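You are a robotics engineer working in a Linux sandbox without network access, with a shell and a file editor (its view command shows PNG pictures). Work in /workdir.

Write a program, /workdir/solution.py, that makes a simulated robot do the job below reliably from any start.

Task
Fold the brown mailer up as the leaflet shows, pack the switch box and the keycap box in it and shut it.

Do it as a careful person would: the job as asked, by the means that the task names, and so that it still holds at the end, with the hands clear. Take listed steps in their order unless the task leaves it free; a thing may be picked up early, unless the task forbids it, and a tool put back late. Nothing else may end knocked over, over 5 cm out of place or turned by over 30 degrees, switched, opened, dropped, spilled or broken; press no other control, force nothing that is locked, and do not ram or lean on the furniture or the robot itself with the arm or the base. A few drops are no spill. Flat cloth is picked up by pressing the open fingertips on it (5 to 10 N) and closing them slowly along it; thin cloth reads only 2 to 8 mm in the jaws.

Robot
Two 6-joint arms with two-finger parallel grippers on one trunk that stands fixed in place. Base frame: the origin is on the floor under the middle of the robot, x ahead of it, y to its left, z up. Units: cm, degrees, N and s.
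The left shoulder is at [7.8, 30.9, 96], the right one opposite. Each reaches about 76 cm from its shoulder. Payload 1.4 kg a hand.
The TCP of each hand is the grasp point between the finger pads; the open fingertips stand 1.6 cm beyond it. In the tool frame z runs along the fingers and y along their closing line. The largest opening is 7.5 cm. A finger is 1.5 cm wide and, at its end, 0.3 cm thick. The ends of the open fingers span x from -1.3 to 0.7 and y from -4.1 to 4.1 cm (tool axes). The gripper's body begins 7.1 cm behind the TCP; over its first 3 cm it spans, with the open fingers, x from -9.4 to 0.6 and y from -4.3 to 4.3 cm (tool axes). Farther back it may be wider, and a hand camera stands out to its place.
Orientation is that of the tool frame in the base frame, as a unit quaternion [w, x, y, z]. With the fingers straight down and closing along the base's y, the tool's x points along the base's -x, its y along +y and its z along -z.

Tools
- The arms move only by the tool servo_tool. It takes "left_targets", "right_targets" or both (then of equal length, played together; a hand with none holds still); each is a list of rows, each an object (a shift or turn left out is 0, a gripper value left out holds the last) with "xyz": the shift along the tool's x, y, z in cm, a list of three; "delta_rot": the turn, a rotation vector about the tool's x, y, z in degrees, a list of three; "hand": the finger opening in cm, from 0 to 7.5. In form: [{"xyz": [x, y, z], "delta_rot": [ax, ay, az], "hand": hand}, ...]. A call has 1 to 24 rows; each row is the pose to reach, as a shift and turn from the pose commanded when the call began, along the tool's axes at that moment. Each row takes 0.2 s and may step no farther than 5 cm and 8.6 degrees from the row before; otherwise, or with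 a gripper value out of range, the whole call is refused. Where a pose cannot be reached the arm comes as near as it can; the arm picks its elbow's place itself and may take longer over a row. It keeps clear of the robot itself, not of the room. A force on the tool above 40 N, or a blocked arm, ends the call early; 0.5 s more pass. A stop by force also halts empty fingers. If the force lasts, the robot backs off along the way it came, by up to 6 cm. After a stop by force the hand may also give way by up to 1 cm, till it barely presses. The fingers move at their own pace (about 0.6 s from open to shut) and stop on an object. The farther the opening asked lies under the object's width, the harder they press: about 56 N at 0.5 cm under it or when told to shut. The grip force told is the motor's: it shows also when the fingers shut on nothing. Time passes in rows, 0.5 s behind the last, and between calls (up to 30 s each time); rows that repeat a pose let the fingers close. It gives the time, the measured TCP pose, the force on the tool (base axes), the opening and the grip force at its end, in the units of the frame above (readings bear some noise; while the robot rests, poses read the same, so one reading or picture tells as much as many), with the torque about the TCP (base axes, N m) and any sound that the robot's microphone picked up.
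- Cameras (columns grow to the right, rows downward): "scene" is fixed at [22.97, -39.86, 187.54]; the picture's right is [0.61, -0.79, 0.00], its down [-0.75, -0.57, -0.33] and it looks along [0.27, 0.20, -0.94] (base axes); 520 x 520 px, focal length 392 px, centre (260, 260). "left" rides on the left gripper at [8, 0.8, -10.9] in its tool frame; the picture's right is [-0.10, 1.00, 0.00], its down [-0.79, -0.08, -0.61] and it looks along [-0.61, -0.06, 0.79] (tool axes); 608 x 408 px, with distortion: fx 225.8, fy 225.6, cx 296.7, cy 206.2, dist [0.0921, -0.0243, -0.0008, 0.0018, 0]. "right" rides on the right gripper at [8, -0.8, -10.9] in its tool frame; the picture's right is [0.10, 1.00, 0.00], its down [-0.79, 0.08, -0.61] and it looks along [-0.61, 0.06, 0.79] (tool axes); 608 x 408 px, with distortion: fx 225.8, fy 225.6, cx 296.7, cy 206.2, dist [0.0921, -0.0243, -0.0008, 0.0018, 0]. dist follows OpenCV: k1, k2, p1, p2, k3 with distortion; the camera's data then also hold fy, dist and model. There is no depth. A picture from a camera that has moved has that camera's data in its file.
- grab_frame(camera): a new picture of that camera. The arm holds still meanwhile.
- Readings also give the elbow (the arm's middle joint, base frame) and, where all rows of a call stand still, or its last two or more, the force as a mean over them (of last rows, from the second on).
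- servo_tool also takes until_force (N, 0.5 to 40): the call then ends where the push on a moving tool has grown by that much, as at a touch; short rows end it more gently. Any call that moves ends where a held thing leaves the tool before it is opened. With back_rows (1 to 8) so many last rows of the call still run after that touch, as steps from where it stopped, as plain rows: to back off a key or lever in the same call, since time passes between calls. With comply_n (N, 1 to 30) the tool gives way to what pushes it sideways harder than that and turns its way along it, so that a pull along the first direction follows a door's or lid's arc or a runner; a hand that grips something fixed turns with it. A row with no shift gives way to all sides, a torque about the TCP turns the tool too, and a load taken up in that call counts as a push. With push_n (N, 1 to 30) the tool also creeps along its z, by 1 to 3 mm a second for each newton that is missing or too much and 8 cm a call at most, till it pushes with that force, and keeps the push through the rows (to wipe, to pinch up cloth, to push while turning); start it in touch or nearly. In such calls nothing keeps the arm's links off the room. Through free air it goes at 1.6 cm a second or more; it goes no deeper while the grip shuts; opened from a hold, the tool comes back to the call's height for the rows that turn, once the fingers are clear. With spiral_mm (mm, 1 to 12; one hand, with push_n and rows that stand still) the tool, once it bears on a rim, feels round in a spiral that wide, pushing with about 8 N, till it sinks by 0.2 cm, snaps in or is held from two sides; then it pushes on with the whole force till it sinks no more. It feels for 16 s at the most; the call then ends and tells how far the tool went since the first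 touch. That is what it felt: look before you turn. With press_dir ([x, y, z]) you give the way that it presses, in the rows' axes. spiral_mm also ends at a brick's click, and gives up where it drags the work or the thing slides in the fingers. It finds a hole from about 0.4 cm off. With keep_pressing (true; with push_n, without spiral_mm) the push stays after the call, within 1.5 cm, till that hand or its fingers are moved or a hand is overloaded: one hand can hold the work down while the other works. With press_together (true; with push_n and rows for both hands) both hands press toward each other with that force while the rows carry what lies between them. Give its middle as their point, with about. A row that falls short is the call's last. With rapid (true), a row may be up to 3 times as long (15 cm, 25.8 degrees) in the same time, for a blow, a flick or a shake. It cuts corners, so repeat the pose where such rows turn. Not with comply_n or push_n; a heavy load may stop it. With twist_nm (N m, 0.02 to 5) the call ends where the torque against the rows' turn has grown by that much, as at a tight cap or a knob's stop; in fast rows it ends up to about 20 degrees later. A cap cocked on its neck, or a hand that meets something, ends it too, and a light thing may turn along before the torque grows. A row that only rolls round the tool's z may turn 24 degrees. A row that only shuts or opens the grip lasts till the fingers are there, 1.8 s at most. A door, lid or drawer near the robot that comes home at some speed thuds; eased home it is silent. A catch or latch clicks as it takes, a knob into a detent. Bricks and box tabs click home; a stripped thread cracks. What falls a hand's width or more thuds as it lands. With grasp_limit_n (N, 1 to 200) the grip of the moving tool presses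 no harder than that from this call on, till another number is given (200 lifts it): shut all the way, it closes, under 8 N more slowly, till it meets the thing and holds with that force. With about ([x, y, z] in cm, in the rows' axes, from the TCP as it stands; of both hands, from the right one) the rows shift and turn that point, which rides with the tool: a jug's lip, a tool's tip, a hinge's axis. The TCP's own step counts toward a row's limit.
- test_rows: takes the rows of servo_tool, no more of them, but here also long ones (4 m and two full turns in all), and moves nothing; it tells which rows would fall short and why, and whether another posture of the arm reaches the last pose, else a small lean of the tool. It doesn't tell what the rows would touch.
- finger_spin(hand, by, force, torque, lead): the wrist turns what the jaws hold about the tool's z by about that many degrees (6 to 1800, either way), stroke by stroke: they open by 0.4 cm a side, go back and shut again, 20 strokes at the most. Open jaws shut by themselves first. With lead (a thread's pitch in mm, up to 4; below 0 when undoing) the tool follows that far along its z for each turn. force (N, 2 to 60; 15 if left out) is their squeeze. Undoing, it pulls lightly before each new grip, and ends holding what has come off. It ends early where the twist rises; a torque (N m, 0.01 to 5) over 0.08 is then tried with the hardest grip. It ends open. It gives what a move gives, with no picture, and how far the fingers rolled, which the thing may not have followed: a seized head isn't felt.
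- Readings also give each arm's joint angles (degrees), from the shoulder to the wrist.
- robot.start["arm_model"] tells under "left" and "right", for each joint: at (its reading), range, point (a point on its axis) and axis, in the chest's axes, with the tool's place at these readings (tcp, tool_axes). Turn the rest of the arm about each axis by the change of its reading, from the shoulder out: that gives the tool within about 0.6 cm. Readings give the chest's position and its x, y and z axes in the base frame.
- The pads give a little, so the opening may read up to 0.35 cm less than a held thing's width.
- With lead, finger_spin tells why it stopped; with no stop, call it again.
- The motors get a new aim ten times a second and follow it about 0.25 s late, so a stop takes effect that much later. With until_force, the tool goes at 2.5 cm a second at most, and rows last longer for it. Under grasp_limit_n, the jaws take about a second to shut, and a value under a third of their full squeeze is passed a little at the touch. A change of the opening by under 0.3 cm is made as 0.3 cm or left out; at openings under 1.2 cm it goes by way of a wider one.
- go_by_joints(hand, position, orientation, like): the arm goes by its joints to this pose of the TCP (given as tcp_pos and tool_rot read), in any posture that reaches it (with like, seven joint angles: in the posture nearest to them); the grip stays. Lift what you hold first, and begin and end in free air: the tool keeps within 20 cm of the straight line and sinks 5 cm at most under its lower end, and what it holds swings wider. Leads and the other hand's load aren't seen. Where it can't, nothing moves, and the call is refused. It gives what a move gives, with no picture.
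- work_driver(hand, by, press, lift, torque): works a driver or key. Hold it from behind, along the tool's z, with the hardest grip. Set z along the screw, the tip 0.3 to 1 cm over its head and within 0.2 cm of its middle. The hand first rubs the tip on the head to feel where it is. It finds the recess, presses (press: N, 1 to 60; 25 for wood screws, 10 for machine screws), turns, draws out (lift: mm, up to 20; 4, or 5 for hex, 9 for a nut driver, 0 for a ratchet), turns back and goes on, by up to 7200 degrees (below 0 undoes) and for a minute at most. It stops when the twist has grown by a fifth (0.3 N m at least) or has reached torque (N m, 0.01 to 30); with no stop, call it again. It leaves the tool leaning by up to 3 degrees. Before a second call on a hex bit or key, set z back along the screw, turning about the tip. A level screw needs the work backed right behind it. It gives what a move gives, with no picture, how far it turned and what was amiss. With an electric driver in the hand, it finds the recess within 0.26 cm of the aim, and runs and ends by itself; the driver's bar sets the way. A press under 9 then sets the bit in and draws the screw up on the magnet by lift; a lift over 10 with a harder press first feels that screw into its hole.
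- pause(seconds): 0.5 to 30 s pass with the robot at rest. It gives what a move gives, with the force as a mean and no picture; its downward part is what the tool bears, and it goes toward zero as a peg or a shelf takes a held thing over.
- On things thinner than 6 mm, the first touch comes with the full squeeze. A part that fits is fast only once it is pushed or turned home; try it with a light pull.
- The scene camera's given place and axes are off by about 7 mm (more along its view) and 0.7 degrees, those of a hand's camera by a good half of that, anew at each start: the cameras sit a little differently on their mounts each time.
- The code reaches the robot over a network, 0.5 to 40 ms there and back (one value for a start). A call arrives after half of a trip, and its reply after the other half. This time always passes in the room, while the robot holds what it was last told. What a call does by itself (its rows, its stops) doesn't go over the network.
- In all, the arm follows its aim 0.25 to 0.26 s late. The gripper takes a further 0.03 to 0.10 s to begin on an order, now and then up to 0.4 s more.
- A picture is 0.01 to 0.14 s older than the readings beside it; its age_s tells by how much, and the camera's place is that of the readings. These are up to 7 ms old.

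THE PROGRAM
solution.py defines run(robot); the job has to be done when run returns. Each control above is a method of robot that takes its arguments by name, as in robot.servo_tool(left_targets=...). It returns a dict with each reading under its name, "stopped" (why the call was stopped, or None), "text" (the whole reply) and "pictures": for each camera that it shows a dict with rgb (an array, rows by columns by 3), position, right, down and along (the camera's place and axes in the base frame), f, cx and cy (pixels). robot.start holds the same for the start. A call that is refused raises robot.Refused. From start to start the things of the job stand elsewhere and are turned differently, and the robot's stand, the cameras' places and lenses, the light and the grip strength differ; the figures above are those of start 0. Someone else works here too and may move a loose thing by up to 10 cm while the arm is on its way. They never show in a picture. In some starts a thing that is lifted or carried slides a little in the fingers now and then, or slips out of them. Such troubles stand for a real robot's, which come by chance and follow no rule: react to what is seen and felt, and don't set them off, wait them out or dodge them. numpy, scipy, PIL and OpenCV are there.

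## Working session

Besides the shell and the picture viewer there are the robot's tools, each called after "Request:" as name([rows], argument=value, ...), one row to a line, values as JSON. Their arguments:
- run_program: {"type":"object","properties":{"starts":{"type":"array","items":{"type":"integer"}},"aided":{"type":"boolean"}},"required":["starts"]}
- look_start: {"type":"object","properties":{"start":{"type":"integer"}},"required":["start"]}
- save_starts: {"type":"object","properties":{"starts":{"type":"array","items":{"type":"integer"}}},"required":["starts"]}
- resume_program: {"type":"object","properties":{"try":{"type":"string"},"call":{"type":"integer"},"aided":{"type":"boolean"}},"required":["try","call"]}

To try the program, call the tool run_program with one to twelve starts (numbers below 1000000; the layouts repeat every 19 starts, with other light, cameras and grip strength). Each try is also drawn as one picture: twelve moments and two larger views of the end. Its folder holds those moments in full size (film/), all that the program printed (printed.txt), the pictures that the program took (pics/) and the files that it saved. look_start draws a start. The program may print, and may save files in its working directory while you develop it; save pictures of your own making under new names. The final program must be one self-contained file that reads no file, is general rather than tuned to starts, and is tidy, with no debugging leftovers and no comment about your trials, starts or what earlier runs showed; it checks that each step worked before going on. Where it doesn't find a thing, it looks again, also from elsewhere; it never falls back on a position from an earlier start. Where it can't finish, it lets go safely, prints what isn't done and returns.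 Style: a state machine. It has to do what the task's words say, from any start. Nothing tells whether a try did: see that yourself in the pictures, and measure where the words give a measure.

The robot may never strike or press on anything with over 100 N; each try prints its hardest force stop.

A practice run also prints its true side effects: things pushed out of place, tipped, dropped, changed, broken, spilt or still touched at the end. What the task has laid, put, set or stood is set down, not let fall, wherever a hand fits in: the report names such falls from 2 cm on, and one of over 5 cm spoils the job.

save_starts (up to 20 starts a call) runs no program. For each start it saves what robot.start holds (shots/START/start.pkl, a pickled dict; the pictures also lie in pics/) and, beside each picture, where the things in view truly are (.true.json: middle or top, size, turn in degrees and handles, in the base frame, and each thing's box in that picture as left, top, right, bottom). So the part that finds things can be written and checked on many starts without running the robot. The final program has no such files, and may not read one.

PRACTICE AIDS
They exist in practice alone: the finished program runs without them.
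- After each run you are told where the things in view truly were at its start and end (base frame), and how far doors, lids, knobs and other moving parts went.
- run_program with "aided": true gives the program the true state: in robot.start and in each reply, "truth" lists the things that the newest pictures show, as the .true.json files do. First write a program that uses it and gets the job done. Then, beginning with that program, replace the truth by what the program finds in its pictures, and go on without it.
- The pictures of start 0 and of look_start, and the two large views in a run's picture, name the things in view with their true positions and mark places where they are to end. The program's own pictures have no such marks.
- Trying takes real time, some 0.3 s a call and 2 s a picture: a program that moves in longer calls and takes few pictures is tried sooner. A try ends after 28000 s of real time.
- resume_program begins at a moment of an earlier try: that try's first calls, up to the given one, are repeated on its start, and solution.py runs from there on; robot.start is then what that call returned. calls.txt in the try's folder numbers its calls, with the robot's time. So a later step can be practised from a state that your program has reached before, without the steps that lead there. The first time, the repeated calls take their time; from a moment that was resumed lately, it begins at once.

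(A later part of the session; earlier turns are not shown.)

```bash
cd /workdir; sed -n 1,360p src/e_job.py
```

```text
# ---------------------------------------------------------------- the job

PARK = Aim((33, 35, 96), lean(0, 10, 0), 7.5)
TURN = 43            # the mailer's heading while a hand reaches round its walls


def footprint(polygons, mask=None):
    """The cells of the table map that the polygons cover."""
    mask = np.zeros(CELLS.shape[:2], np.uint8) if mask is None else mask
    for polygon in polygons:
        cv2.fillPoly(mask, [np.int32(8 * (polygon[:, :2] - CELLS[0, 0, :2])[:, ::-1])], 1, shift=3)
    return mask


class Job:
    """The state machine: each state does one step, and what is seen after it decides on the next."""

    TRIES = {"survey": 5, "calibrate": 4, "clear_table": 8, "place": 10, "pack": 8}

    def __init__(self, robot):
        self.robot, self.rig = robot, Rig(robot)
        self.sight, self.mailer = Sight(self.rig), Mailer(45, 0, 0)
        self.left, self.right = self.hands = [Hand(name, self.rig, self.mailer) for name in HANDS]
        self.boxes = [Box("switch box", 9.0, 4.6, "yellow"), Box("keycap box", 8.5, 4.0, "purple")]
        self.views, self.free, self.spot = [], None, None
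        self.cleared, self.tries = False, {}
        self.state = ("survey",)

    def other(self, hand):
        return self.right if hand is self.left else self.left

    # ------------------------------------------------------------ looking

    def look(self, *hands, slack=(1.0, 1.0, 3.0)):
        """Update the mailer from these hands' pictures; gives how far it lay from where it was thought to be."""
        mailer, views = self.mailer, [self.sight.view(hand.name) for hand in hands]
        before, fold = mailer.pose.copy(), dict(mailer.fold)
        best = self.sight.track(mailer, views, slack), mailer.pose, mailer.fold
        if best[0] < 0.65:
            mailer.fold = fold
            grid = (centre + np.arange(-reach, reach + 1, reach / 2) for centre, reach in zip(before, (10, 10, 36)))
            for mailer.pose in self.sight.search(mailer, views, *grid)[:3]:
                mailer.fold = dict(fold)
                best = max(best, (self.sight.track(mailer, views, (3, 3, 8)), mailer.pose, mailer.fold), key=lambda b: b[0])
        if best[0] < 0.5:
            mailer.pose, mailer.fold = before, fold
            raise Setback("the mailer isn't to be seen")
        _, mailer.pose, mailer.fold = best
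        return np.abs((mailer.pose - before) / (1, 1, 4)).max()

    def approach(self, hand, *path):
        """Take a free hand along a path, and look from its end till the mailer is where it is thought to be."""
        for _ in range(3):
            hand.go(*path)
            self.rig.anchor(hand.name)
            path = path[-1:]
            if self.look(hand) < 1.5:
                return
        raise Setback("the mailer doesn't stay where it was seen")

    def park(self, *hands):
        self.rig.move({hand.name: hand.mirrored(PARK) for hand in hands})

    def leave(self, hand):
        """Let go of the mailer and draw the hand back along its fingers."""
        if hand.holding:
            here, hand.holding = hand.here(), False
            here = here.shifted(0, 0 if hand.arm.gap < 0.08 else min(hand.arm.gap + 2.3, 7.5))
            hand.relax()
            hand.knead(here, here, here, backed(here, 1), backed(here, 10), speed=12)

    def survey(self):
        """Find the flat blank."""
        tries = self.tries[self.state]
        spot = Aim((33 + 3 * (tries % 2 == 0), (17, 28, 13)[(tries - 1) % 3], 103), lean(0, 15 + 3 * tries, 0), 7.5)
        self.rig.move({hand.name: hand.mirrored(spot) for hand in self.hands})
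        self.views = [self.sight.view(name) for name in HANDS]
        for pose in self.sight.search(self.mailer, self.views, range(34, 62, 7), range(-28, 29, 7), range(-180, 180, 24))[:3]:
            self.mailer.pose = pose
            for view in self.views:
                view.R, view.t, _ = view.eye.pose(view.q)
            if self.sight.fit(self.mailer, self.views, (5, 5, 10), {}, WIDE, sway=8) > 0.75:
                return ("calibrate",)
        return ("survey",)

    def calibrate(self):
        """Learn where the hands and their cameras truly are, from pictures of the blank in several postures."""
        for hand in self.hands:
            self.park(self.other(hand))
            middle = vec(np.clip(self.mailer.pose[0] + 2, 44, 49), np.clip(hand.sign * self.mailer.pose[1], 0, 12), TABLE)
            for R in (slant(-14, 22), slant(4, 44), slant(42, 8), lean(-90, 36, -85), lean(-20, 14, -40), lean(0, 25, 28)):
                camera = middle - 33 * R @ vec(-0.34, 0, 0.94)
                camera[0] = max(camera[0], 23)
                hand.travel(hand.mirrored(Aim(camera + R @ vec(-8, 0, 12.3), R, 7.5)))
                self.views.append(self.sight.view(hand.name))
                if self.sight.fit(self.mailer, self.views[-1:], (0.01, 0.01, 0.01), {}, WIDE, sway=12) < 0.6:
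                    self.views.pop()
                    break
        self.park(*self.hands)
        found = self.sight.fit(self.mailer, self.views, (2, 2, 4), {}, (4, 3, 3, 2), learn=True)
        sway = max(np.linalg.norm(view.eye.pose(view.q)[1] - view.t) for view in self.views)
        for hand in self.hands:
            hand.arm.resync()
        if len(self.views) < 14 or found < 0.7 or sway > 0.8:
            return ("survey",)
        self.choose_spot()
        return ("clear_table",)

    def choose_spot(self):
        """Map the free table, and choose where the mailer is folded."""
        for box in self.boxes:
            box.pose = self.sight.find_box(box, self.views)
        taken = footprint(self.mailer.polygons() + [box.corners(box.pose)[:4] for box in self.boxes if box.pose is not None])
        free = np.uint8(self.sight.bare_table(self.views)) | cv2.dilate(taken, np.ones((7, 7), np.uint8))
        self.free = cv2.morphologyEx(free, cv2.MORPH_CLOSE, np.ones((5, 5), np.uint8))
        ys = CELLS[0, :, 1]
        blocked = ys[self.free[38:60].mean(0) < 0.6]
        right, left = max(blocked[blocked < -15], default=-60), min(blocked[blocked > 15], default=60)
        self.free[:, (ys <= right) | (ys >= left)] = 0
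        self.spot = vec(46, min(max(0, right + 29), max(left - 32, (left + right) / 2)))
        self.views = []

    # ------------------------------------------------------------ the boxes

    def find_box(self, box, hand):
        """Look for a box from above, first where it was last seen."""
        last = [] if box.pose is None else [(box.pose[0] - 6, hand.sign * box.pose[1], 92), (box.pose[0] - 9, hand.sign * box.pose[1], 101)]
        for x, y, z in last + [(36, 26, 101), (36, 8, 101), (46, 20, 101), (38, 40, 101), (40, -4, 101)]:
            p = vec(min(x, 48), hand.sign * y, z)
            hand.travel(Aim(p, hand.natural(p + (z - TABLE) / 3 * U), 7.5))
            pose = self.sight.find_box(box, [self.sight.view(hand.name)])
            if pose is not None:
                box.pose = pose
                return True
        return False

    @staticmethod
    def box_grip(box, pose, lift=0.0, grip=None, forward=22):
        """The aim, in the base frame, of a hand that holds the box at pose."""
        return Aim((*pose[:2], box.base + 0.85 + lift), lean(pose[2], forward, pose[2]), grip)

    def handy(self, hand, pose):
        """The pose with its heading turned, if need be, to the end that suits the hand's wrist."""
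        toward = np.degrees(np.arctan2(pose[1] - 30 * hand.sign, pose[0] - 6))
        return vec(*pose[:2], toward + (pose[2] - toward + 90) % 180 - 90)

    def pick(self, box, hand):
        """Grip a box across its width and lift it clear of the table."""
        if not self.find_box(box, hand):
            raise Setback(f"the {box.name} isn't to be seen")
        for _ in range(3):
            box.pose = self.handy(hand, box.pose)
            hand.travel(self.box_grip(box, box.pose, 10, 7.5), self.box_grip(box, box.pose, 6, 7.5, 12))
            self.rig.anchor(hand.name)
            before, pose = box.pose, self.sight.find_box(box, [self.sight.view(hand.name)])
            if pose is None:
                raise Setback(f"the {box.name} is gone from under the hand")
            box.pose = vec(*pose[:2], before[2] + (pose[2] - before[2] + 90) % 180 - 90)
            if np.abs((box.pose - before) / (1, 1, 10)).max() < 1.5:
                break
        else:
            raise Setback(f"the {box.name} doesn't stay where it was seen")
        hand.travel(self.box_grip(box, box.pose, 2.5, box.width + 2), settle=True)
        low = self.box_grip(box, box.pose)
        hand.travel(low, speed=6, settle=True)
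        self.rig.move({hand.name: gripping(low, 0, 6)}, grasp_limit_n=20)
        hand.travel(low.shifted(1.0 * UP), speed=5)
        self.check_box(box, hand)

    def check_box(self, box, hand):
        if abs(hand.arm.gap - box.width + 0.1) > 0.45:
            raise Setback(f"the {box.name} isn't in the jaws")

    def set_down(self, box, hand, low):
        """Lower the box till the hand is at low, and let go."""
        hand.travel(low.shifted(1.5 * UP), speed=6, settle=True)
        self.check_box(box, hand)
        hand.travel(low, speed=2, settle=True)
        if hand.arm.miss()[2] < -1:
            raise Setback(f"the {box.name} rests on something")
        self.rig.move({hand.name: gripping(low, box.width + 0.7, 4)}, grasp_limit_n=200)
        hand.travel(low.shifted(3 * UP), low.shifted(8 * UP), speed=10)

    def room(self, box):
        """For each cell of the table, how far it is from all that the folding sweeps and from other things."""
        trial, mask = Mailer(0, 0, 0), np.zeros_like(self.free)
        stops = np.array([self.mailer.pose, self.swung(), (*self.spot, -5), (*self.spot, TURN)])
        for a, b in zip(stops, stops[1:]):
            for trial.pose in np.linspace(a, b, 25):
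                footprint(trial.polygons(), mask)
        footprint([np.array([(-4, -26), (4, -26), (4, 26), (-4, 26)]) + self.spot], mask)
        footprint([other.corners(other.pose)[:4] for other in self.boxes if other is not box and other.pose is not None], mask)
        return cv2.distanceTransform(1 - mask, cv2.DIST_L2, 5), cv2.distanceTransform(self.free, cv2.DIST_L2, 5)

    def clear_table(self):
        """Move a box out of the way of the folding, if one is in it."""
        for box, hand in zip(self.boxes, self.hands):
            if box.pose is None and not self.find_box(box, hand):
                raise Setback(f"the {box.name} isn't to be seen")
            swept, free = self.room(box)

            def margin(pose, distances):
                rim = np.linspace(box.corners(pose)[:4], np.roll(box.corners(pose)[:4], 1, 0), 5)[..., :2] - CELLS[0, 0, :2]
                return cv2.remap(distances, np.float32(rim[..., 1]), np.float32(rim[..., 0]), cv2.INTER_LINEAR).min()
            if margin(box.pose, swept) > 0.8:
                continue
            start = self.handy(hand, box.pose)
            poses = [vec(x, hand.sign * y, start[2] + turn) for x in np.arange(34, 66, 1.5) for y in np.arange(8, 46, 1.5)
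                     for turn in range(-90, 91, 30)]
            poses.sort(key=lambda pose: -min(margin(pose, swept), margin(pose, free) - 0.5, 2.5)
                       + 0.02 * np.linalg.norm((pose - start) / (1, 1, 10)))
            goal = next(pose for pose in poses if hand.reaches(self.box_grip(box, pose, 7, forward=14)))
            self.pick(box, hand)
            goal[2] = box.pose[2] + (goal[2] - box.pose[2] + 90) % 180 - 90
            if not hand.reaches(self.box_grip(box, goal, 7, forward=14)):
                goal[2] -= 180 * np.sign(goal[2] - box.pose[2])
            height = 1.0 if min(margin(pose, free) for pose in np.linspace(box.pose, goal, 12)) > 0.5 else 5.5
            hand.travel(self.box_grip(box, box.pose, height), self.box_grip(box, goal, height), speed=12)
            self.set_down(box, hand, self.box_grip(box, goal, -0.1))
            box.pose = goal
            self.park(hand)
        self.cleared = True

    # ------------------------------------------------------------ placing the blank

    def nudge(self, corners, goal):
        """Slide the blank to goal with fingertips in the corners between its ears and its side panels.

        corners gives for each hand the signs of its corner's u and v.
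        """
        mailer, hands = self.mailer, list(corners)

        def aims(gap, height, down=0.0):
            result, (turned, t) = {}, mailer.place()
            for hand, signs in corners.items():
                signs = vec(*signs, 0)
                p = turned @ (signs * (5.2, 13.3, 0)) + t
                R = hand.natural(p)
                size = np.abs(turned.T @ R[:, :2]) @ (0.6, 0.35)
                result[hand.name] = Aim(p + turned @ (signs * (size + gap)) + (height + size[2]) * UP, R, 0, -down * UP)
            return result
        for _ in range(3):
            self.rig.move(aims(0.8, 10))
            for hand in hands:
                self.rig.anchor(hand.name)
            if self.look(*hands) < 1.5:
                break
        self.rig.move(aims(0.8, 1.2))
        self.rig.settle([hand.name for hand in hands])
        path = [aims(0.8, 0.1, 2)]
        self.rig.move(path[0], 2)
        for mailer.pose in np.linspace(mailer.pose, goal, 9):
            path.append(aims(0.05, 0.1, 2))
            for name, aim in path[-1].items():
                aim.force += 2 * unit(aim.p - path[-2][name].p + 1e-6 * UP)
        self.rig.move({name: [step[name] for step in path[1:]] for name in path[0]}, 5)
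        self.rig.move({name: [aims(0.6, 0.3)[name], aims(1, 10)[name]] for name in path[0]})
        self.look(*hands, slack=(2, 2, 6))

    def swung(self):
        """The pose of a blank that lies crosswise, once a fingertip has swung it round; else its pose as it is."""
        pose = self.mailer.pose
        pose[2] = wrap(pose[2])
        if abs(pose[2]) < 42:
            return pose
        yaw, pivot = np.sign(pose[2]) * max(abs(pose[2]) - 55, 28), vec(5, -10.8 * np.sign(pose[2]), 0)
        return vec(*pose[:2] + ((rot(UP, pose[2]) - rot(UP, yaw)) @ pivot)[:2], yaw)

    def place(self):
        """Bring the blank toward its spot: swing it round with one hand, or slide it between both."""
        pose, goal = self.mailer.pose, self.swung()
        if goal is not pose:
            corner = pose[1] + (rot(UP, pose[2]) @ (-5.2, 13.3 * np.sign(pose[2]), 0))[1]
            hand = self.left if corner + 10 * np.sign(pose[2]) > 0 else self.right
            self.park(self.other(hand))
            return self.nudge({hand: (-1, np.sign(pose[2]))}, goal)
        goal = vec(*self.spot, -5)
        turn = np.radians(goal[2] - pose[2])
        du, dv, _ = rot(UP, -(goal[2] + pose[2]) / 2) @ (goal - pose) + 4.5 * turn * V

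        def least_push(ends):
            twist = (144 * turn - (5.2 * ends[int(dv > 0)] - 4.5) * dv) / 26.6
            return min(ends[0] * (twist - du / 2), -ends[1] * (twist + du / 2))
        ends = max(((1, 1), (1, -1), (-1, 1), (-1, -1)), key=least_push)
        self.nudge({hand: (end, hand.sign) for hand, end in zip(self.hands, ends)}, goal)

    # ------------------------------------------------------------ the front and back walls

    def hold_floor(self, hand, u):
        spot = Aim((u, 4, 0.45), slant(np.interp(hand.sign * self.mailer.pose[2], [-45, 0], [8, 20]), 14 + abs(self.mailer.pose[2]) / 3), 0)
        self.approach(hand, spot.shifted(12 * UP, 0))
        hand.go(spot.shifted(1.5 * UP), settle=True)
        hand.holding = True
        hand.go(spot, spot.shifted(0, force=-12 * UP), speed=2)

    def peel(self, hand, wall, top):
        """Bend an ear up off the table by pressing a fingertip against its end and lifting."""
        u = 7.3 if wall == "back" else -7.3

        def edge(angle, out=0.0, z=0.0, inward=0.0, lift=0.0, down=0.0):
            c, s = polar(angle)
            p = (u, 8.5 + (4.8 + out) * c + MID * s, MID + (4.8 + out) * s - MID * c + z)
            return by_finger(p, slant(8, 5), 4.5, 1, (0, -inward * c - lift * s, lift * c - inward * s - down))
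        self.approach(hand, edge(0, 1, 9))
        hand.go(edge(0, 0.8, 1.2), settle=True)
        hand.go(edge(0, 0.8), edge(0, 0.8, down=1.5), speed=2)
        hand.go(edge(0, inward=1, down=1.5), edge(0, inward=4, down=1.5), speed=1.5)
        hand.go(*(edge(angle, inward=4, lift=min(angle / 15, 1.2)) for angle in (0, 5, 10, 20, 30, 40, 50, top)), speed=4)
        hand.go(edge(top), edge(top, 2, 2), speed=8)
        hand.expect(14, **{wall + "_ear": 24})

    def take_ear(self, hand, wall, u, R, top):
        """Get a finger under an ear, which is peeled up first if it lies flat."""
        under = by_finger((u, 11.2, 0.75), R, 3.3, 1)
        for _ in range(3):
            if hand.angle(wall + "_ear") < 17:
                self.peel(hand, wall, top)
            self.approach(hand, under.shifted(vec(0, 4, 6), 3.3))
            if hand.angle(wall + "_ear") >= 17:
                hand.go(under.shifted(vec(0, 3.5, 0.2)), settle=True)
                hand.go(under, speed=5)
                return
        raise Setback(f"the {wall} ear stays flat")

    def check_pinch(self, hand, what, least=0.1, most=0.45):
        if not least < hand.arm.gap < most:
            raise Setback(f"the jaws read {hand.arm.gap:.2f} cm at {what}")

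    def lift_front(self):
        """Bend the front wall up off the table by its ear."""
        hand = self.left

        def ear(angle, grip=0):
            return Aim(hand.on("front_ear", -7.4, 10.7, MID, front_ear=42, front=angle), rot(V, angle) @ slant(48, 42), grip)
        self.hold_floor(self.right, -3)
        self.take_ear(hand, "front", -7.4, slant(46, 40), 60)
        hand.go(*gripping(ear(0), 0, 5))
        self.check_pinch(hand, "the front ear")
        hand.go(*(ear(angle).shifted(0, 0, -min(angle / 15, 2) * UP) for angle in (15, 30, 45, 58, 68)), speed=4)
        hand.go(ear(50), *gripping(ear(33), 0, 1), *gripping(ear(33), 3, 3), backed(ear(33, 3), 6), speed=8)
        hand.expect(12, front=27, front_ear=24)
        self.leave(self.right)
        self.park(self.right)
        self.look(hand)

    @staticmethod
    def front_grip(angle, grip=0, down=0.0, r=2.2, aside=False):
        """A pinch on the front wall, r from its crease; aside leaves room for the other hand."""
        (c, s), (v, r, inward) = polar(angle), (4.5, max(r, 3), 42) if aside else (3, r, 28)
        return Aim((-5.15 - r * c, v, MID + r * s), rot(V, max(angle, 45) - 90) @ crosswise(inward), grip, -down * UP)

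    def hold_front(self, hand, aside=False):
        """Pinch the front wall, coming down along it from its edge."""
        def at(angle, grip=0, r=2.2):
            return self.front_grip(angle, grip, r=r, aside=aside)
        self.approach(hand, at(hand.angle("front"), r=7.5).shifted(vec(0, 3, 5), 4.5))
        angle = hand.angle("front")
        hand.go(at(angle, 4.5, 7.3), settle=True)
```

```bash
cd /workdir; sed -n 361,800p src/e_job.py
```

```text
        hand.holding = True
        hand.go(at(angle + 2, 4.5, 5), at(max(angle, 40), 2.6, 3.6), at(max(angle, 45), 1.8), *gripping(at(max(angle, 45)), 0), speed=6)
        self.check_pinch(hand, "the front wall")

    def carry(self, hand, yaw, aim):
        """Slide the mailer, held with the hand at aim, to its spot and to a heading."""
        path, start = [], self.mailer.pose.copy()
        for self.mailer.pose in np.linspace(start, (*self.spot, yaw), 2 + int(abs(yaw - start[2]) / 12))[1:]:
            path.append(hand.world(aim))
        hand.travel(*path, speed=8, settle=True)

    def fold_front(self):
        """Turn the mailer by its front wall, and bend the wall well over so that it stays up."""
        hand = self.left
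        self.hold_front(hand)
        hand.go(self.front_grip(60, down=2), self.front_grip(75, down=2), speed=5)
        self.carry(hand, TURN, self.front_grip(60))
        hand.go(*(self.front_grip(angle, down=3) for angle in (75, 100, 120, 135, 146)), speed=4)
        self.robot.pause(seconds=14)
        hand.go(self.front_grip(120, down=2), self.front_grip(88, down=1), speed=4)
        self.leave(hand)
        hand.expect(8, front=85, front_ear=0)
        self.approach(hand, Aim((0, 17, 13), slant(20, 5), 4.5))

    def fold_back(self):
        """Swing the back wall and the lid up by the back ear."""
        hand = self.left

        def ear(angle, grip=0, down=0.0):
            bend = np.interp(angle, [0, 45, 80, 120, 150], [55, 22, 0, -15, -28])
            return Aim(hand.on("back_ear", 8.6, 11.3, MID, back_ear=bend, back=angle),
                       rot(V, -angle) @ slant(90 - bend, -32), grip, -down * UP)
        self.hold_floor(self.right, 1.5)
        self.take_ear(hand, "back", 8.6, slant(42, -20), 65)
        hand.go(ear(0, 2.5), *gripping(ear(0), 0), speed=5)
        self.check_pinch(hand, "the back ear")
        self.leave(self.right)
        self.park(self.right)
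        path, yaw = [], self.mailer.pose[2]
        for angle in (*range(10, 151, 10), 154):
            self.mailer.pose[2] = np.interp(angle, [10, 60], [yaw, 15])
            path.append(hand.world(ear(angle, down=np.interp(angle, [0, 30, 100, 150], [0, 3, 3, 5]))))
        hand.travel(*path, speed=4)
        self.robot.pause(seconds=14)
        hand.go(ear(130, down=4), ear(105, down=3), ear(85, down=2), speed=5)
        hand.go(*gripping(ear(85), 3, 3), backed(ear(85, 3), 7))
        hand.expect(10, back=85, back_ear=-4)
        hand.expect(5, lid=3)
        hand.expect(9, wing=0)
        self.approach(hand, Aim((1, 19, 15), slant(38, 8), 7.5))

    # ------------------------------------------------------------ the ears and the side walls

    def push_ear(self, hand, wall):
        """Push an ear in, far past square, so that it springs back to about square."""
        name, sign = wall + "_ear", 1 if wall == "back" else -1
        inward, forward = {"back": ((54, 54, 53, 44, 21, 8), (17, 22, 29, 37, 44, 50)),
                           "front": ((10, 10, 20, 25, 30, 30), (42, 40, 35, 30, 25, 18))}[wall]

        def behind(angle, force=0.0):
            R = slant(*(np.interp(angle, np.arange(0, 151, 30), turns) for turns in (inward, forward)))
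            c, s = polar(angle)
            return Aim(hand.on(name, 7.75 * sign, 11.9, -0.5, **{name: angle}), R, 0, (-sign * force * c, -force * s, 0))
        self.approach(hand, behind(min(hand.angle(name), 60) - 25).shifted(vec(0, 5, 7), 0))
        first = min(hand.angle(name), 60) - 25
        hand.go(behind(first).shifted(vec(0, 3, 3)), behind(first), speed=10)
        hand.go(*(behind(angle, np.clip(angle / 50, 0, 2.5)) for angle in np.linspace(first, 155, 12)[1:]), speed=4)
        self.robot.pause(seconds=8)
        hand.go(behind(135, 1), *map(behind, (120, 100, 80)), speed=8)
        hand.go(backed(behind(80), 8))
        hand.expect(20, **{name: 85})
        hand.expect(8, back=75)

    def steady(self, holder, down=0.0):
        """Have a hand hold the front wall upright, with the mailer square on its spot; gives that hand's aim."""
        hold = self.front_grip(91, down=down, aside=True)
        if not holder.holding:
            self.park(self.other(holder))
            self.hold_front(holder, aside=True)
            holder.go(hold.shifted(0))
            holder.expect(3, front=90)
            self.carry(holder, 0, hold.shifted(0))
        holder.go(hold)
        return hold

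    def fold_ears(self, index):
        """Fold in both ears of one side."""
        hand = self.hands[index]
        self.leave(hand)
        self.steady(self.other(hand), 2)
        for wall in ("back", "front"):
            if hand.angle(wall + "_ear") < 70:
                self.push_ear(hand, wall)
        self.approach(hand, Aim((-2, 15, 12), slant(25, 20), 5))

    def right_back(self, hand):
        """Push the lid till the back wall is upright."""
        def behind(angle, out=0.0):
            R = slant(62, 30)
            return Aim(vec(5.15, 7.3 + out, MID) + rot(V, -angle) @ vec(18.8, 0, -MID) + 3 * R[:, 2] - 0.65 * R[:, 0], R, 0)
        first = min(hand.angle("back") + 0.7 * hand.angle("lid"), 80) - 10
        hand.go(behind(first + 20, 10), behind(first, 7))
        hand.go(behind(first), behind(85), behind(102), speed=8)
        hand.go(behind(80), behind(80, 7), speed=10)
        hand.expect(5, back=85, lid=2)

    def roll_side(self, hand, holder, loose, hold):
        """Raise a side panel, roll it over the ears and down inside, and click its tab home."""
        def outside(angle):
            bend = max(angle - 90, 0)
            top = min(0.8 * bend, 88)
            r = np.interp(angle, [90, 130, 200, 227, 247], [3.8, 3.2, 3.2, 4, 5.1])
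            off = np.interp(angle, [0, 40, 150, 180, 230], [0.8, 0.45, 0.35, 0.1, 0])
            R = slant(np.interp(angle, [0, 40, 90, 180, 220], [45, 44, 30, 5, 0]), np.interp(angle, [0, 40, 90, 130], [5, 12, 30, 38]))
            force = np.interp(angle, [0, 20, 90, 105, 200, 247], [0, 1.2, 1.5, 2.8, 3.2, 2.5])
            return by_finger(hand.on("inner", -0.7, 15.32 + r, -off, outer=angle - bend, top=top, inner=bend - top), R,
                             np.interp(angle, [135, 175, 215, 247], [0, 7, 7, 4]), -1, force * vec(0, -polar(angle)[1], polar(angle)[0]))
        pivot, tilt = vec(0, 21, 0), rot(U, -8)
        under = Aim((0, 23.3, 1.3), slant(44, 5), 0)
        self.approach(hand, Aim((0, 24, 13), slant(44, 5), 0))
        holder.go(Aim(tilt @ (hold.p - pivot) + pivot, tilt @ hold.R, 0), speed=5, settle=True)
        hand.go(under.shifted(2 * UP), settle=True)
        hand.go(under, under.shifted(-4.1 * V), speed=4)
        holder.go(loose.shifted(0), loose, speed=4)
        hand.go(*map(outside, (15, 30, 45, 60, 75, 90)), speed=5)
        holder.go(hold, speed=4)
        hand.go(*map(outside, (110, 130, 150, 165, 180, 195, 210, 227, 237, 247)), speed=4)
        hand.expect(12, outer=90, top=82, inner=80)
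        self.latch(hand)

    def latch(self, hand):
        """Squeeze the double wall and press it down till its tab clicks into the floor."""
        def wall(z, grip, down=0.0):
            return Aim((-0.4, 8.5, z), slant(0, 38), grip, -down * UP)
        hand.holding = True
        for grip in (1.0, 1.05, 0.9, 1.1):
            self.rig.heard = ""
            hand.knead(*gripping(wall(1.9, 2.2), 2.2, 2), *gripping(wall(1.9, grip), grip, 5))
            if "click" not in self.rig.heard:
                hand.knead(wall(0.5, None, 6), speed=2)
            hand.knead(*gripping(wall(1, 2.5), 2.5, 3))
            if "click" in self.rig.heard:
                hand.expect(0, outer=90, top=80, inner=99, front_ear=89.5, back_ear=89.5, front=89.5, back=89.5)
                hand.latched = True
                return
        raise Setback("the side wall's tab doesn't click in")

    def fold_side(self, index):
        """Lock a side wall over its ears, while the other hand holds the front wall or the wall that is locked."""
        hand = self.hands[index]
        holder = self.other(hand)
        self.leave(hand)
        if holder.latched:
            loose = hold = Aim((0.7, 8.55, 1), slant(0, 36), 0, -2 * UP)
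            if not holder.holding:
                self.park(hand)
                self.hold_side(holder)
            holder.go(*gripping(hold, 2, 3), *gripping(hold, 0, 5))
            self.check_pinch(holder, "the side wall", 0.6, 1.2)
        else:
            loose, hold = self.front_grip(82, down=5, aside=True), self.steady(holder, 5)
            self.right_back(hand)
        self.roll_side(hand, holder, loose, hold)
        if holder.latched:
            self.leave(hand)
            self.leave(holder)
            self.park(*self.hands)

    # ------------------------------------------------------------ packing

    def turn(self, yaw):
        """Bring the folded mailer to its spot and a heading by its front wall; each hand works the headings of its own side."""
        grip, clear = self.front_grip(90, r=3.2), Aim((-9, 12, 16), crosswise(28), 2.6)
        for _ in range(2):
            now = self.mailer.pose[2]
            if np.abs((self.mailer.pose - (*self.spot, yaw)) / (3, 3, 7)).max() < 1:
                return
            hand = self.left if (now if abs(now) > 15 else yaw + now) > 0 else self.right
            self.park(self.other(hand))
            self.approach(hand, clear, backed(grip.shifted(0, 2.6), 9))
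            hand.go(backed(grip.shifted(0, 2.6), 4.5), settle=True)
            hand.holding = True
            hand.go(grip.shifted(0), *gripping(grip, 0), speed=7)
            self.check_pinch(hand, "the front wall")
            self.carry(hand, yaw * (hand.sign * yaw > 0), grip)
            self.leave(hand)
            hand.go(clear)

    def pack(self, index):
        """Turn the mailer so that the wrist clears its lid, and lay a box in its middle."""
        box, hand = self.boxes[index], self.hands[index]
        self.turn(hand.sign * TURN)
        self.park(self.other(hand))
        self.pick(box, hand)
        hand.travel(self.box_grip(box, box.pose, 7), speed=12)
        below = BOARD + box.HEIGHT * sum(other.packed for other in self.boxes)

        def over(u, v, z, tilt):
            return Aim((u, v, z + 0.85), rot(V, -tilt) @ crosswise(22))
        self.approach(hand, over(-6, 14, 9, 15), over(-2, 4, 9, 15))
        self.check_box(box, hand)
        hand.go(over(0, 0, 7.5, 8), settle=True)
        self.set_down(box, hand, hand.world(over(0, 0, below, 5)))
        box.packed = True
        hand.go(over(-3, 4, 11, 15), over(-6, 14, 13, 15))

    # ------------------------------------------------------------ the lid

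    def hold_side(self, hand):
        def wall(grip, z, u=-2.2, down=0.0):
            return Aim((u, 8.5, z), slant(0, 48), grip, -down * UP)
        self.approach(hand, wall(3.2, 12, -6))
        hand.go(wall(3.2, 8, -3.5), settle=True)
        hand.holding = True
        hand.go(wall(3.2, 4.2), *gripping(wall(0, 4.2), 0), wall(0, 4.2, down=3), speed=8)
        self.check_pinch(hand, "the side wall", 0.6, 1.2)

    def bend_wing(self, hand):
        """Pinch a wing and swing it in."""
        def wing(angle, grip=0, lid=0.0):
            return Aim(hand.on("wing", 15.6, 9.65, MID, wing=angle, lid=lid), rot(V, 1 - lid) @ lean(angle - 90, 52, angle - 90), grip)
        self.approach(hand, backed(wing(hand.angle("wing"), 4, hand.angle("lid")), 12))
        first = wing(hand.angle("wing"), 4, hand.angle("lid"))
        hand.go(backed(first, 6), settle=True)
        hand.go(first, *gripping(first, 0), speed=8)
        self.check_pinch(hand, "the wing")
        hand.go(*map(wing, np.linspace(hand.angle("wing"), 110, 9)[1:]), speed=4)
        self.robot.pause(seconds=8)
        hand.go(wing(100), wing(80), wing(62), *gripping(wing(62), 3, 3), backed(wing(62, 3), 8), speed=8)
        hand.expect(8, wing=60)
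        hand.expect(3, lid=1)

    def squash(self, hand, name):
        """Sweep a bent wing or flap round with one finger and press it flat on the lid, so that it springs back to square."""
        flap = name == "flap"
        spot, R, away, most = ((24.9, 3), crosswise(58), UP, 5.5) if flap else ((16.4, 11.25), crosswise(65), V, 3)

        def sweep(angle, lid, force=0.0):
            p, ahead = (hand.on(name, *spot, -0.6, lid=lid, **{name: a}) for a in (angle, angle + 1))
            return by_finger(p, R, 5, -1, force * unit(ahead - p))

        def astride(grip, behind, force=0.0):
            return by_finger(hand.on(name, *spot, MID, lid=0, **{name: 180}) + behind * U + 0.7 * away, R, grip, 1, -force * away)
        self.approach(hand, sweep(hand.angle(name), hand.angle("lid")).shifted(2.5 * away + vec(0, 6, 2), 5))
        start, lid = hand.angle(name), hand.angle("lid")
        hand.go(sweep(start, lid).shifted(2.5 * away), settle=True)
        hand.go(sweep(start, lid), *(sweep(angle, lid + flap * np.interp(angle, [start, 80, 95, 135], [0, 6, 5, 0]), min((angle - start) / 8, most))
                                     for angle in np.linspace(start, 135, 8)[1:]), speed=4)
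        hand.push(astride(4, 0.5, most), astride(3, 0.3, most))
        hand.go(*(astride(grip, 0.1, most * min(grip, 1)) for grip in (2, 1, 0.5, 0, 0, 0)))
        hand.relax()
        self.check_pinch(hand, f"the lid and its {name}", 0.35, 1.0)
        if flap:
            self.robot.pause(seconds=15)
        hand.knead(*(astride(grip, 0.6) for grip in (1.5, 3, 4.5, 6, 7, 7)))
        hand.go(astride(7, 0.6).shifted(7 * away), astride(7, 0.6).shifted(7 * away + vec(0, 6, 3)), speed=12)
        hand.expect(5, **{name: 104 if flap else 94})
        self.look(hand)

    def bend_flap(self, hand):
        """Pinch the tuck flap from the side and swing it over."""
        def flap(angle, lid, grip=0, force=0.0):
            return Aim(hand.on("flap", 23.23, 4.6, MID, flap=angle, lid=lid), rot(V, 2 - angle - lid) @ crosswise(68), grip, (force, 0, 0))
        self.approach(hand, backed(flap(hand.angle("flap"), hand.angle("lid"), 4), 12))
        start, lid = hand.angle("flap"), hand.angle("lid")
        hand.go(backed(flap(start, lid, 4), 7), settle=True)
        hand.go(flap(start, lid, 4), *gripping(flap(start, lid), 0), speed=8)
        self.check_pinch(hand, "the tuck flap")
        hand.go(*(flap(angle, np.interp(angle, [0, 50], [lid, -12]), force=min(angle / 20, 4.5))
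                  for angle in np.linspace(start, 104, 8)[1:]), speed=4)
        self.robot.pause(seconds=12)
        hand.go(flap(85, -6), flap(64, 1), *gripping(flap(64, 1), 3, 3), backed(flap(64, 1, 3), 8), speed=8)
        hand.expect(6, flap=60)
        hand.expect(3, lid=1)

    def fold_wing(self, index):
        """Fold a wing in, and with the second one the tuck flap, while the other hand holds the mailer."""
        hand = self.hands[index]
        holder = self.other(hand)
        self.turn(0)
        self.park(hand)
        self.hold_side(holder)
        if hand.angle("wing") < 42:
            self.bend_wing(hand)
        if hand.angle("wing") < 84:
            self.squash_wing(hand)
        if min(hand.angle("wing"), holder.angle("wing")) >= 84 and hand.angle("flap") < 38:
            self.bend_flap(hand)
        self.leave(holder)

    def shut(self):
        """Bring the lid down with the flap drawn in between the jaws, and press it home."""
        hand, watcher = self.right, self.left

        def hooked(lid, flap, pitch, down=0.0):
            return by_finger(hand.on("flap", 24.33, 1.5, lid=lid, flap=flap), rot(V, -pitch) @ crosswise(42), 7.4, -1, -down * UP)

        def caged(lid, flap, along):
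            front = hand.on("flap", 24.33, 1.5, lid=lid, flap=flap)
            span = hand.on("lid", 11 + along, 1.5, lid=lid) - front
            return by_finger(front, rot(V, -np.degrees(np.arctan2(span[2], span[0]))) @ crosswise(42), min(np.linalg.norm(span), 7.4), -1)
        watcher.go(Aim((-6, 20, 16), crosswise(50), 7), Aim((2, 22, 12), crosswise(50), 7))
        self.look(watcher, hand)
        first = hooked(hand.angle("lid"), hand.angle("flap"), 15).shifted(0.25 * U, 7.4)
        hand.go(first.shifted(vec(-2, 12, 4), 7.4), first.shifted(vec(-2, 6, 3)), first.shifted(UP), settle=True)
        for step in ((4, 60, 15, 1), (12, 67, 10, 1.5), (22, 70, 2, 1.5), (32, 72, -6, 1)):
            hand.push(hooked(*step))
        for step in ((37, 82, 4.6), (40, 92, 4), (42, 102, 3.7), (45, 113, 3.7), (55, 113, 5), (65, 112, 6.3)):
            hand.push(caged(*step), speed=3, tries=2)
            hand.expect(9, lid=step[0], flap=step[1])
            self.look(watcher)
        for lid, grip, pitch, down in ((71, 5.5, 18, 2), (79, 7.4, 8, 5), (90, 7.4, 0, 8)):
            hand.push(by_finger(hand.on("lid", 17.5, 1.5, lid=lid), rot(V, -pitch) @ crosswise(42), grip, 1, -down * UP), speed=2, tries=2)
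        hand.relax()
        hand.expect(15, lid=90, flap=88)
        hand.go(hand.here().shifted(vec(0, 3, 6)), Aim((-6, 14, 14), slant(25, 25), 7))
        self.look(watcher, hand)

    # ------------------------------------------------------------ the state machine

    def next_state(self):
        """The first step that isn't done, by what is known of the mailer and the boxes."""
        mailer, fold = self.mailer, self.mailer.fold
        if not self.cleared:
            return ("clear_table",)
        if not (self.left.latched and self.right.latched):
            if fold["front"] < 18:
                off = np.abs(mailer.pose - (*self.spot, -5) - (0.5, 0, 0))
                return ("place",) if (off > (3, 4, 15)).any() else ("lift_front",)
            if fold["back"] < 55:
                return ("fold_front",) if fold["front"] < 66 else ("fold_back",)
            for index, hand in enumerate(self.hands):
                if min(hand.angle("front_ear"), hand.angle("back_ear")) < 70:
                    return ("fold_ears", index)
            return ("fold_side", int(not self.right.latched))
        for index, box in enumerate(self.boxes):
            if not box.packed:
                return ("pack", index)
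        if fold["lid"] > 84:
            return None
        for index, hand in enumerate(self.hands):
            if hand.angle("wing") < 84:
                return ("fold_wing", index)
        return ("fold_wing", 1) if fold["flap"] < 38 else ("shut",)

    def step(self):
        name, *arguments = self.state
        self.tries[self.state] = self.tries.get(self.state, 0) + 1
        if self.tries[self.state] > self.TRIES.get(name, 4):
            self.state = None
            return
        self.state = getattr(self, name)(*arguments) or self.next_state()

    def run(self):
        while self.state:
            self.step()
        self.park(*self.hands)


def run(robot):
    Job(robot).run()
```

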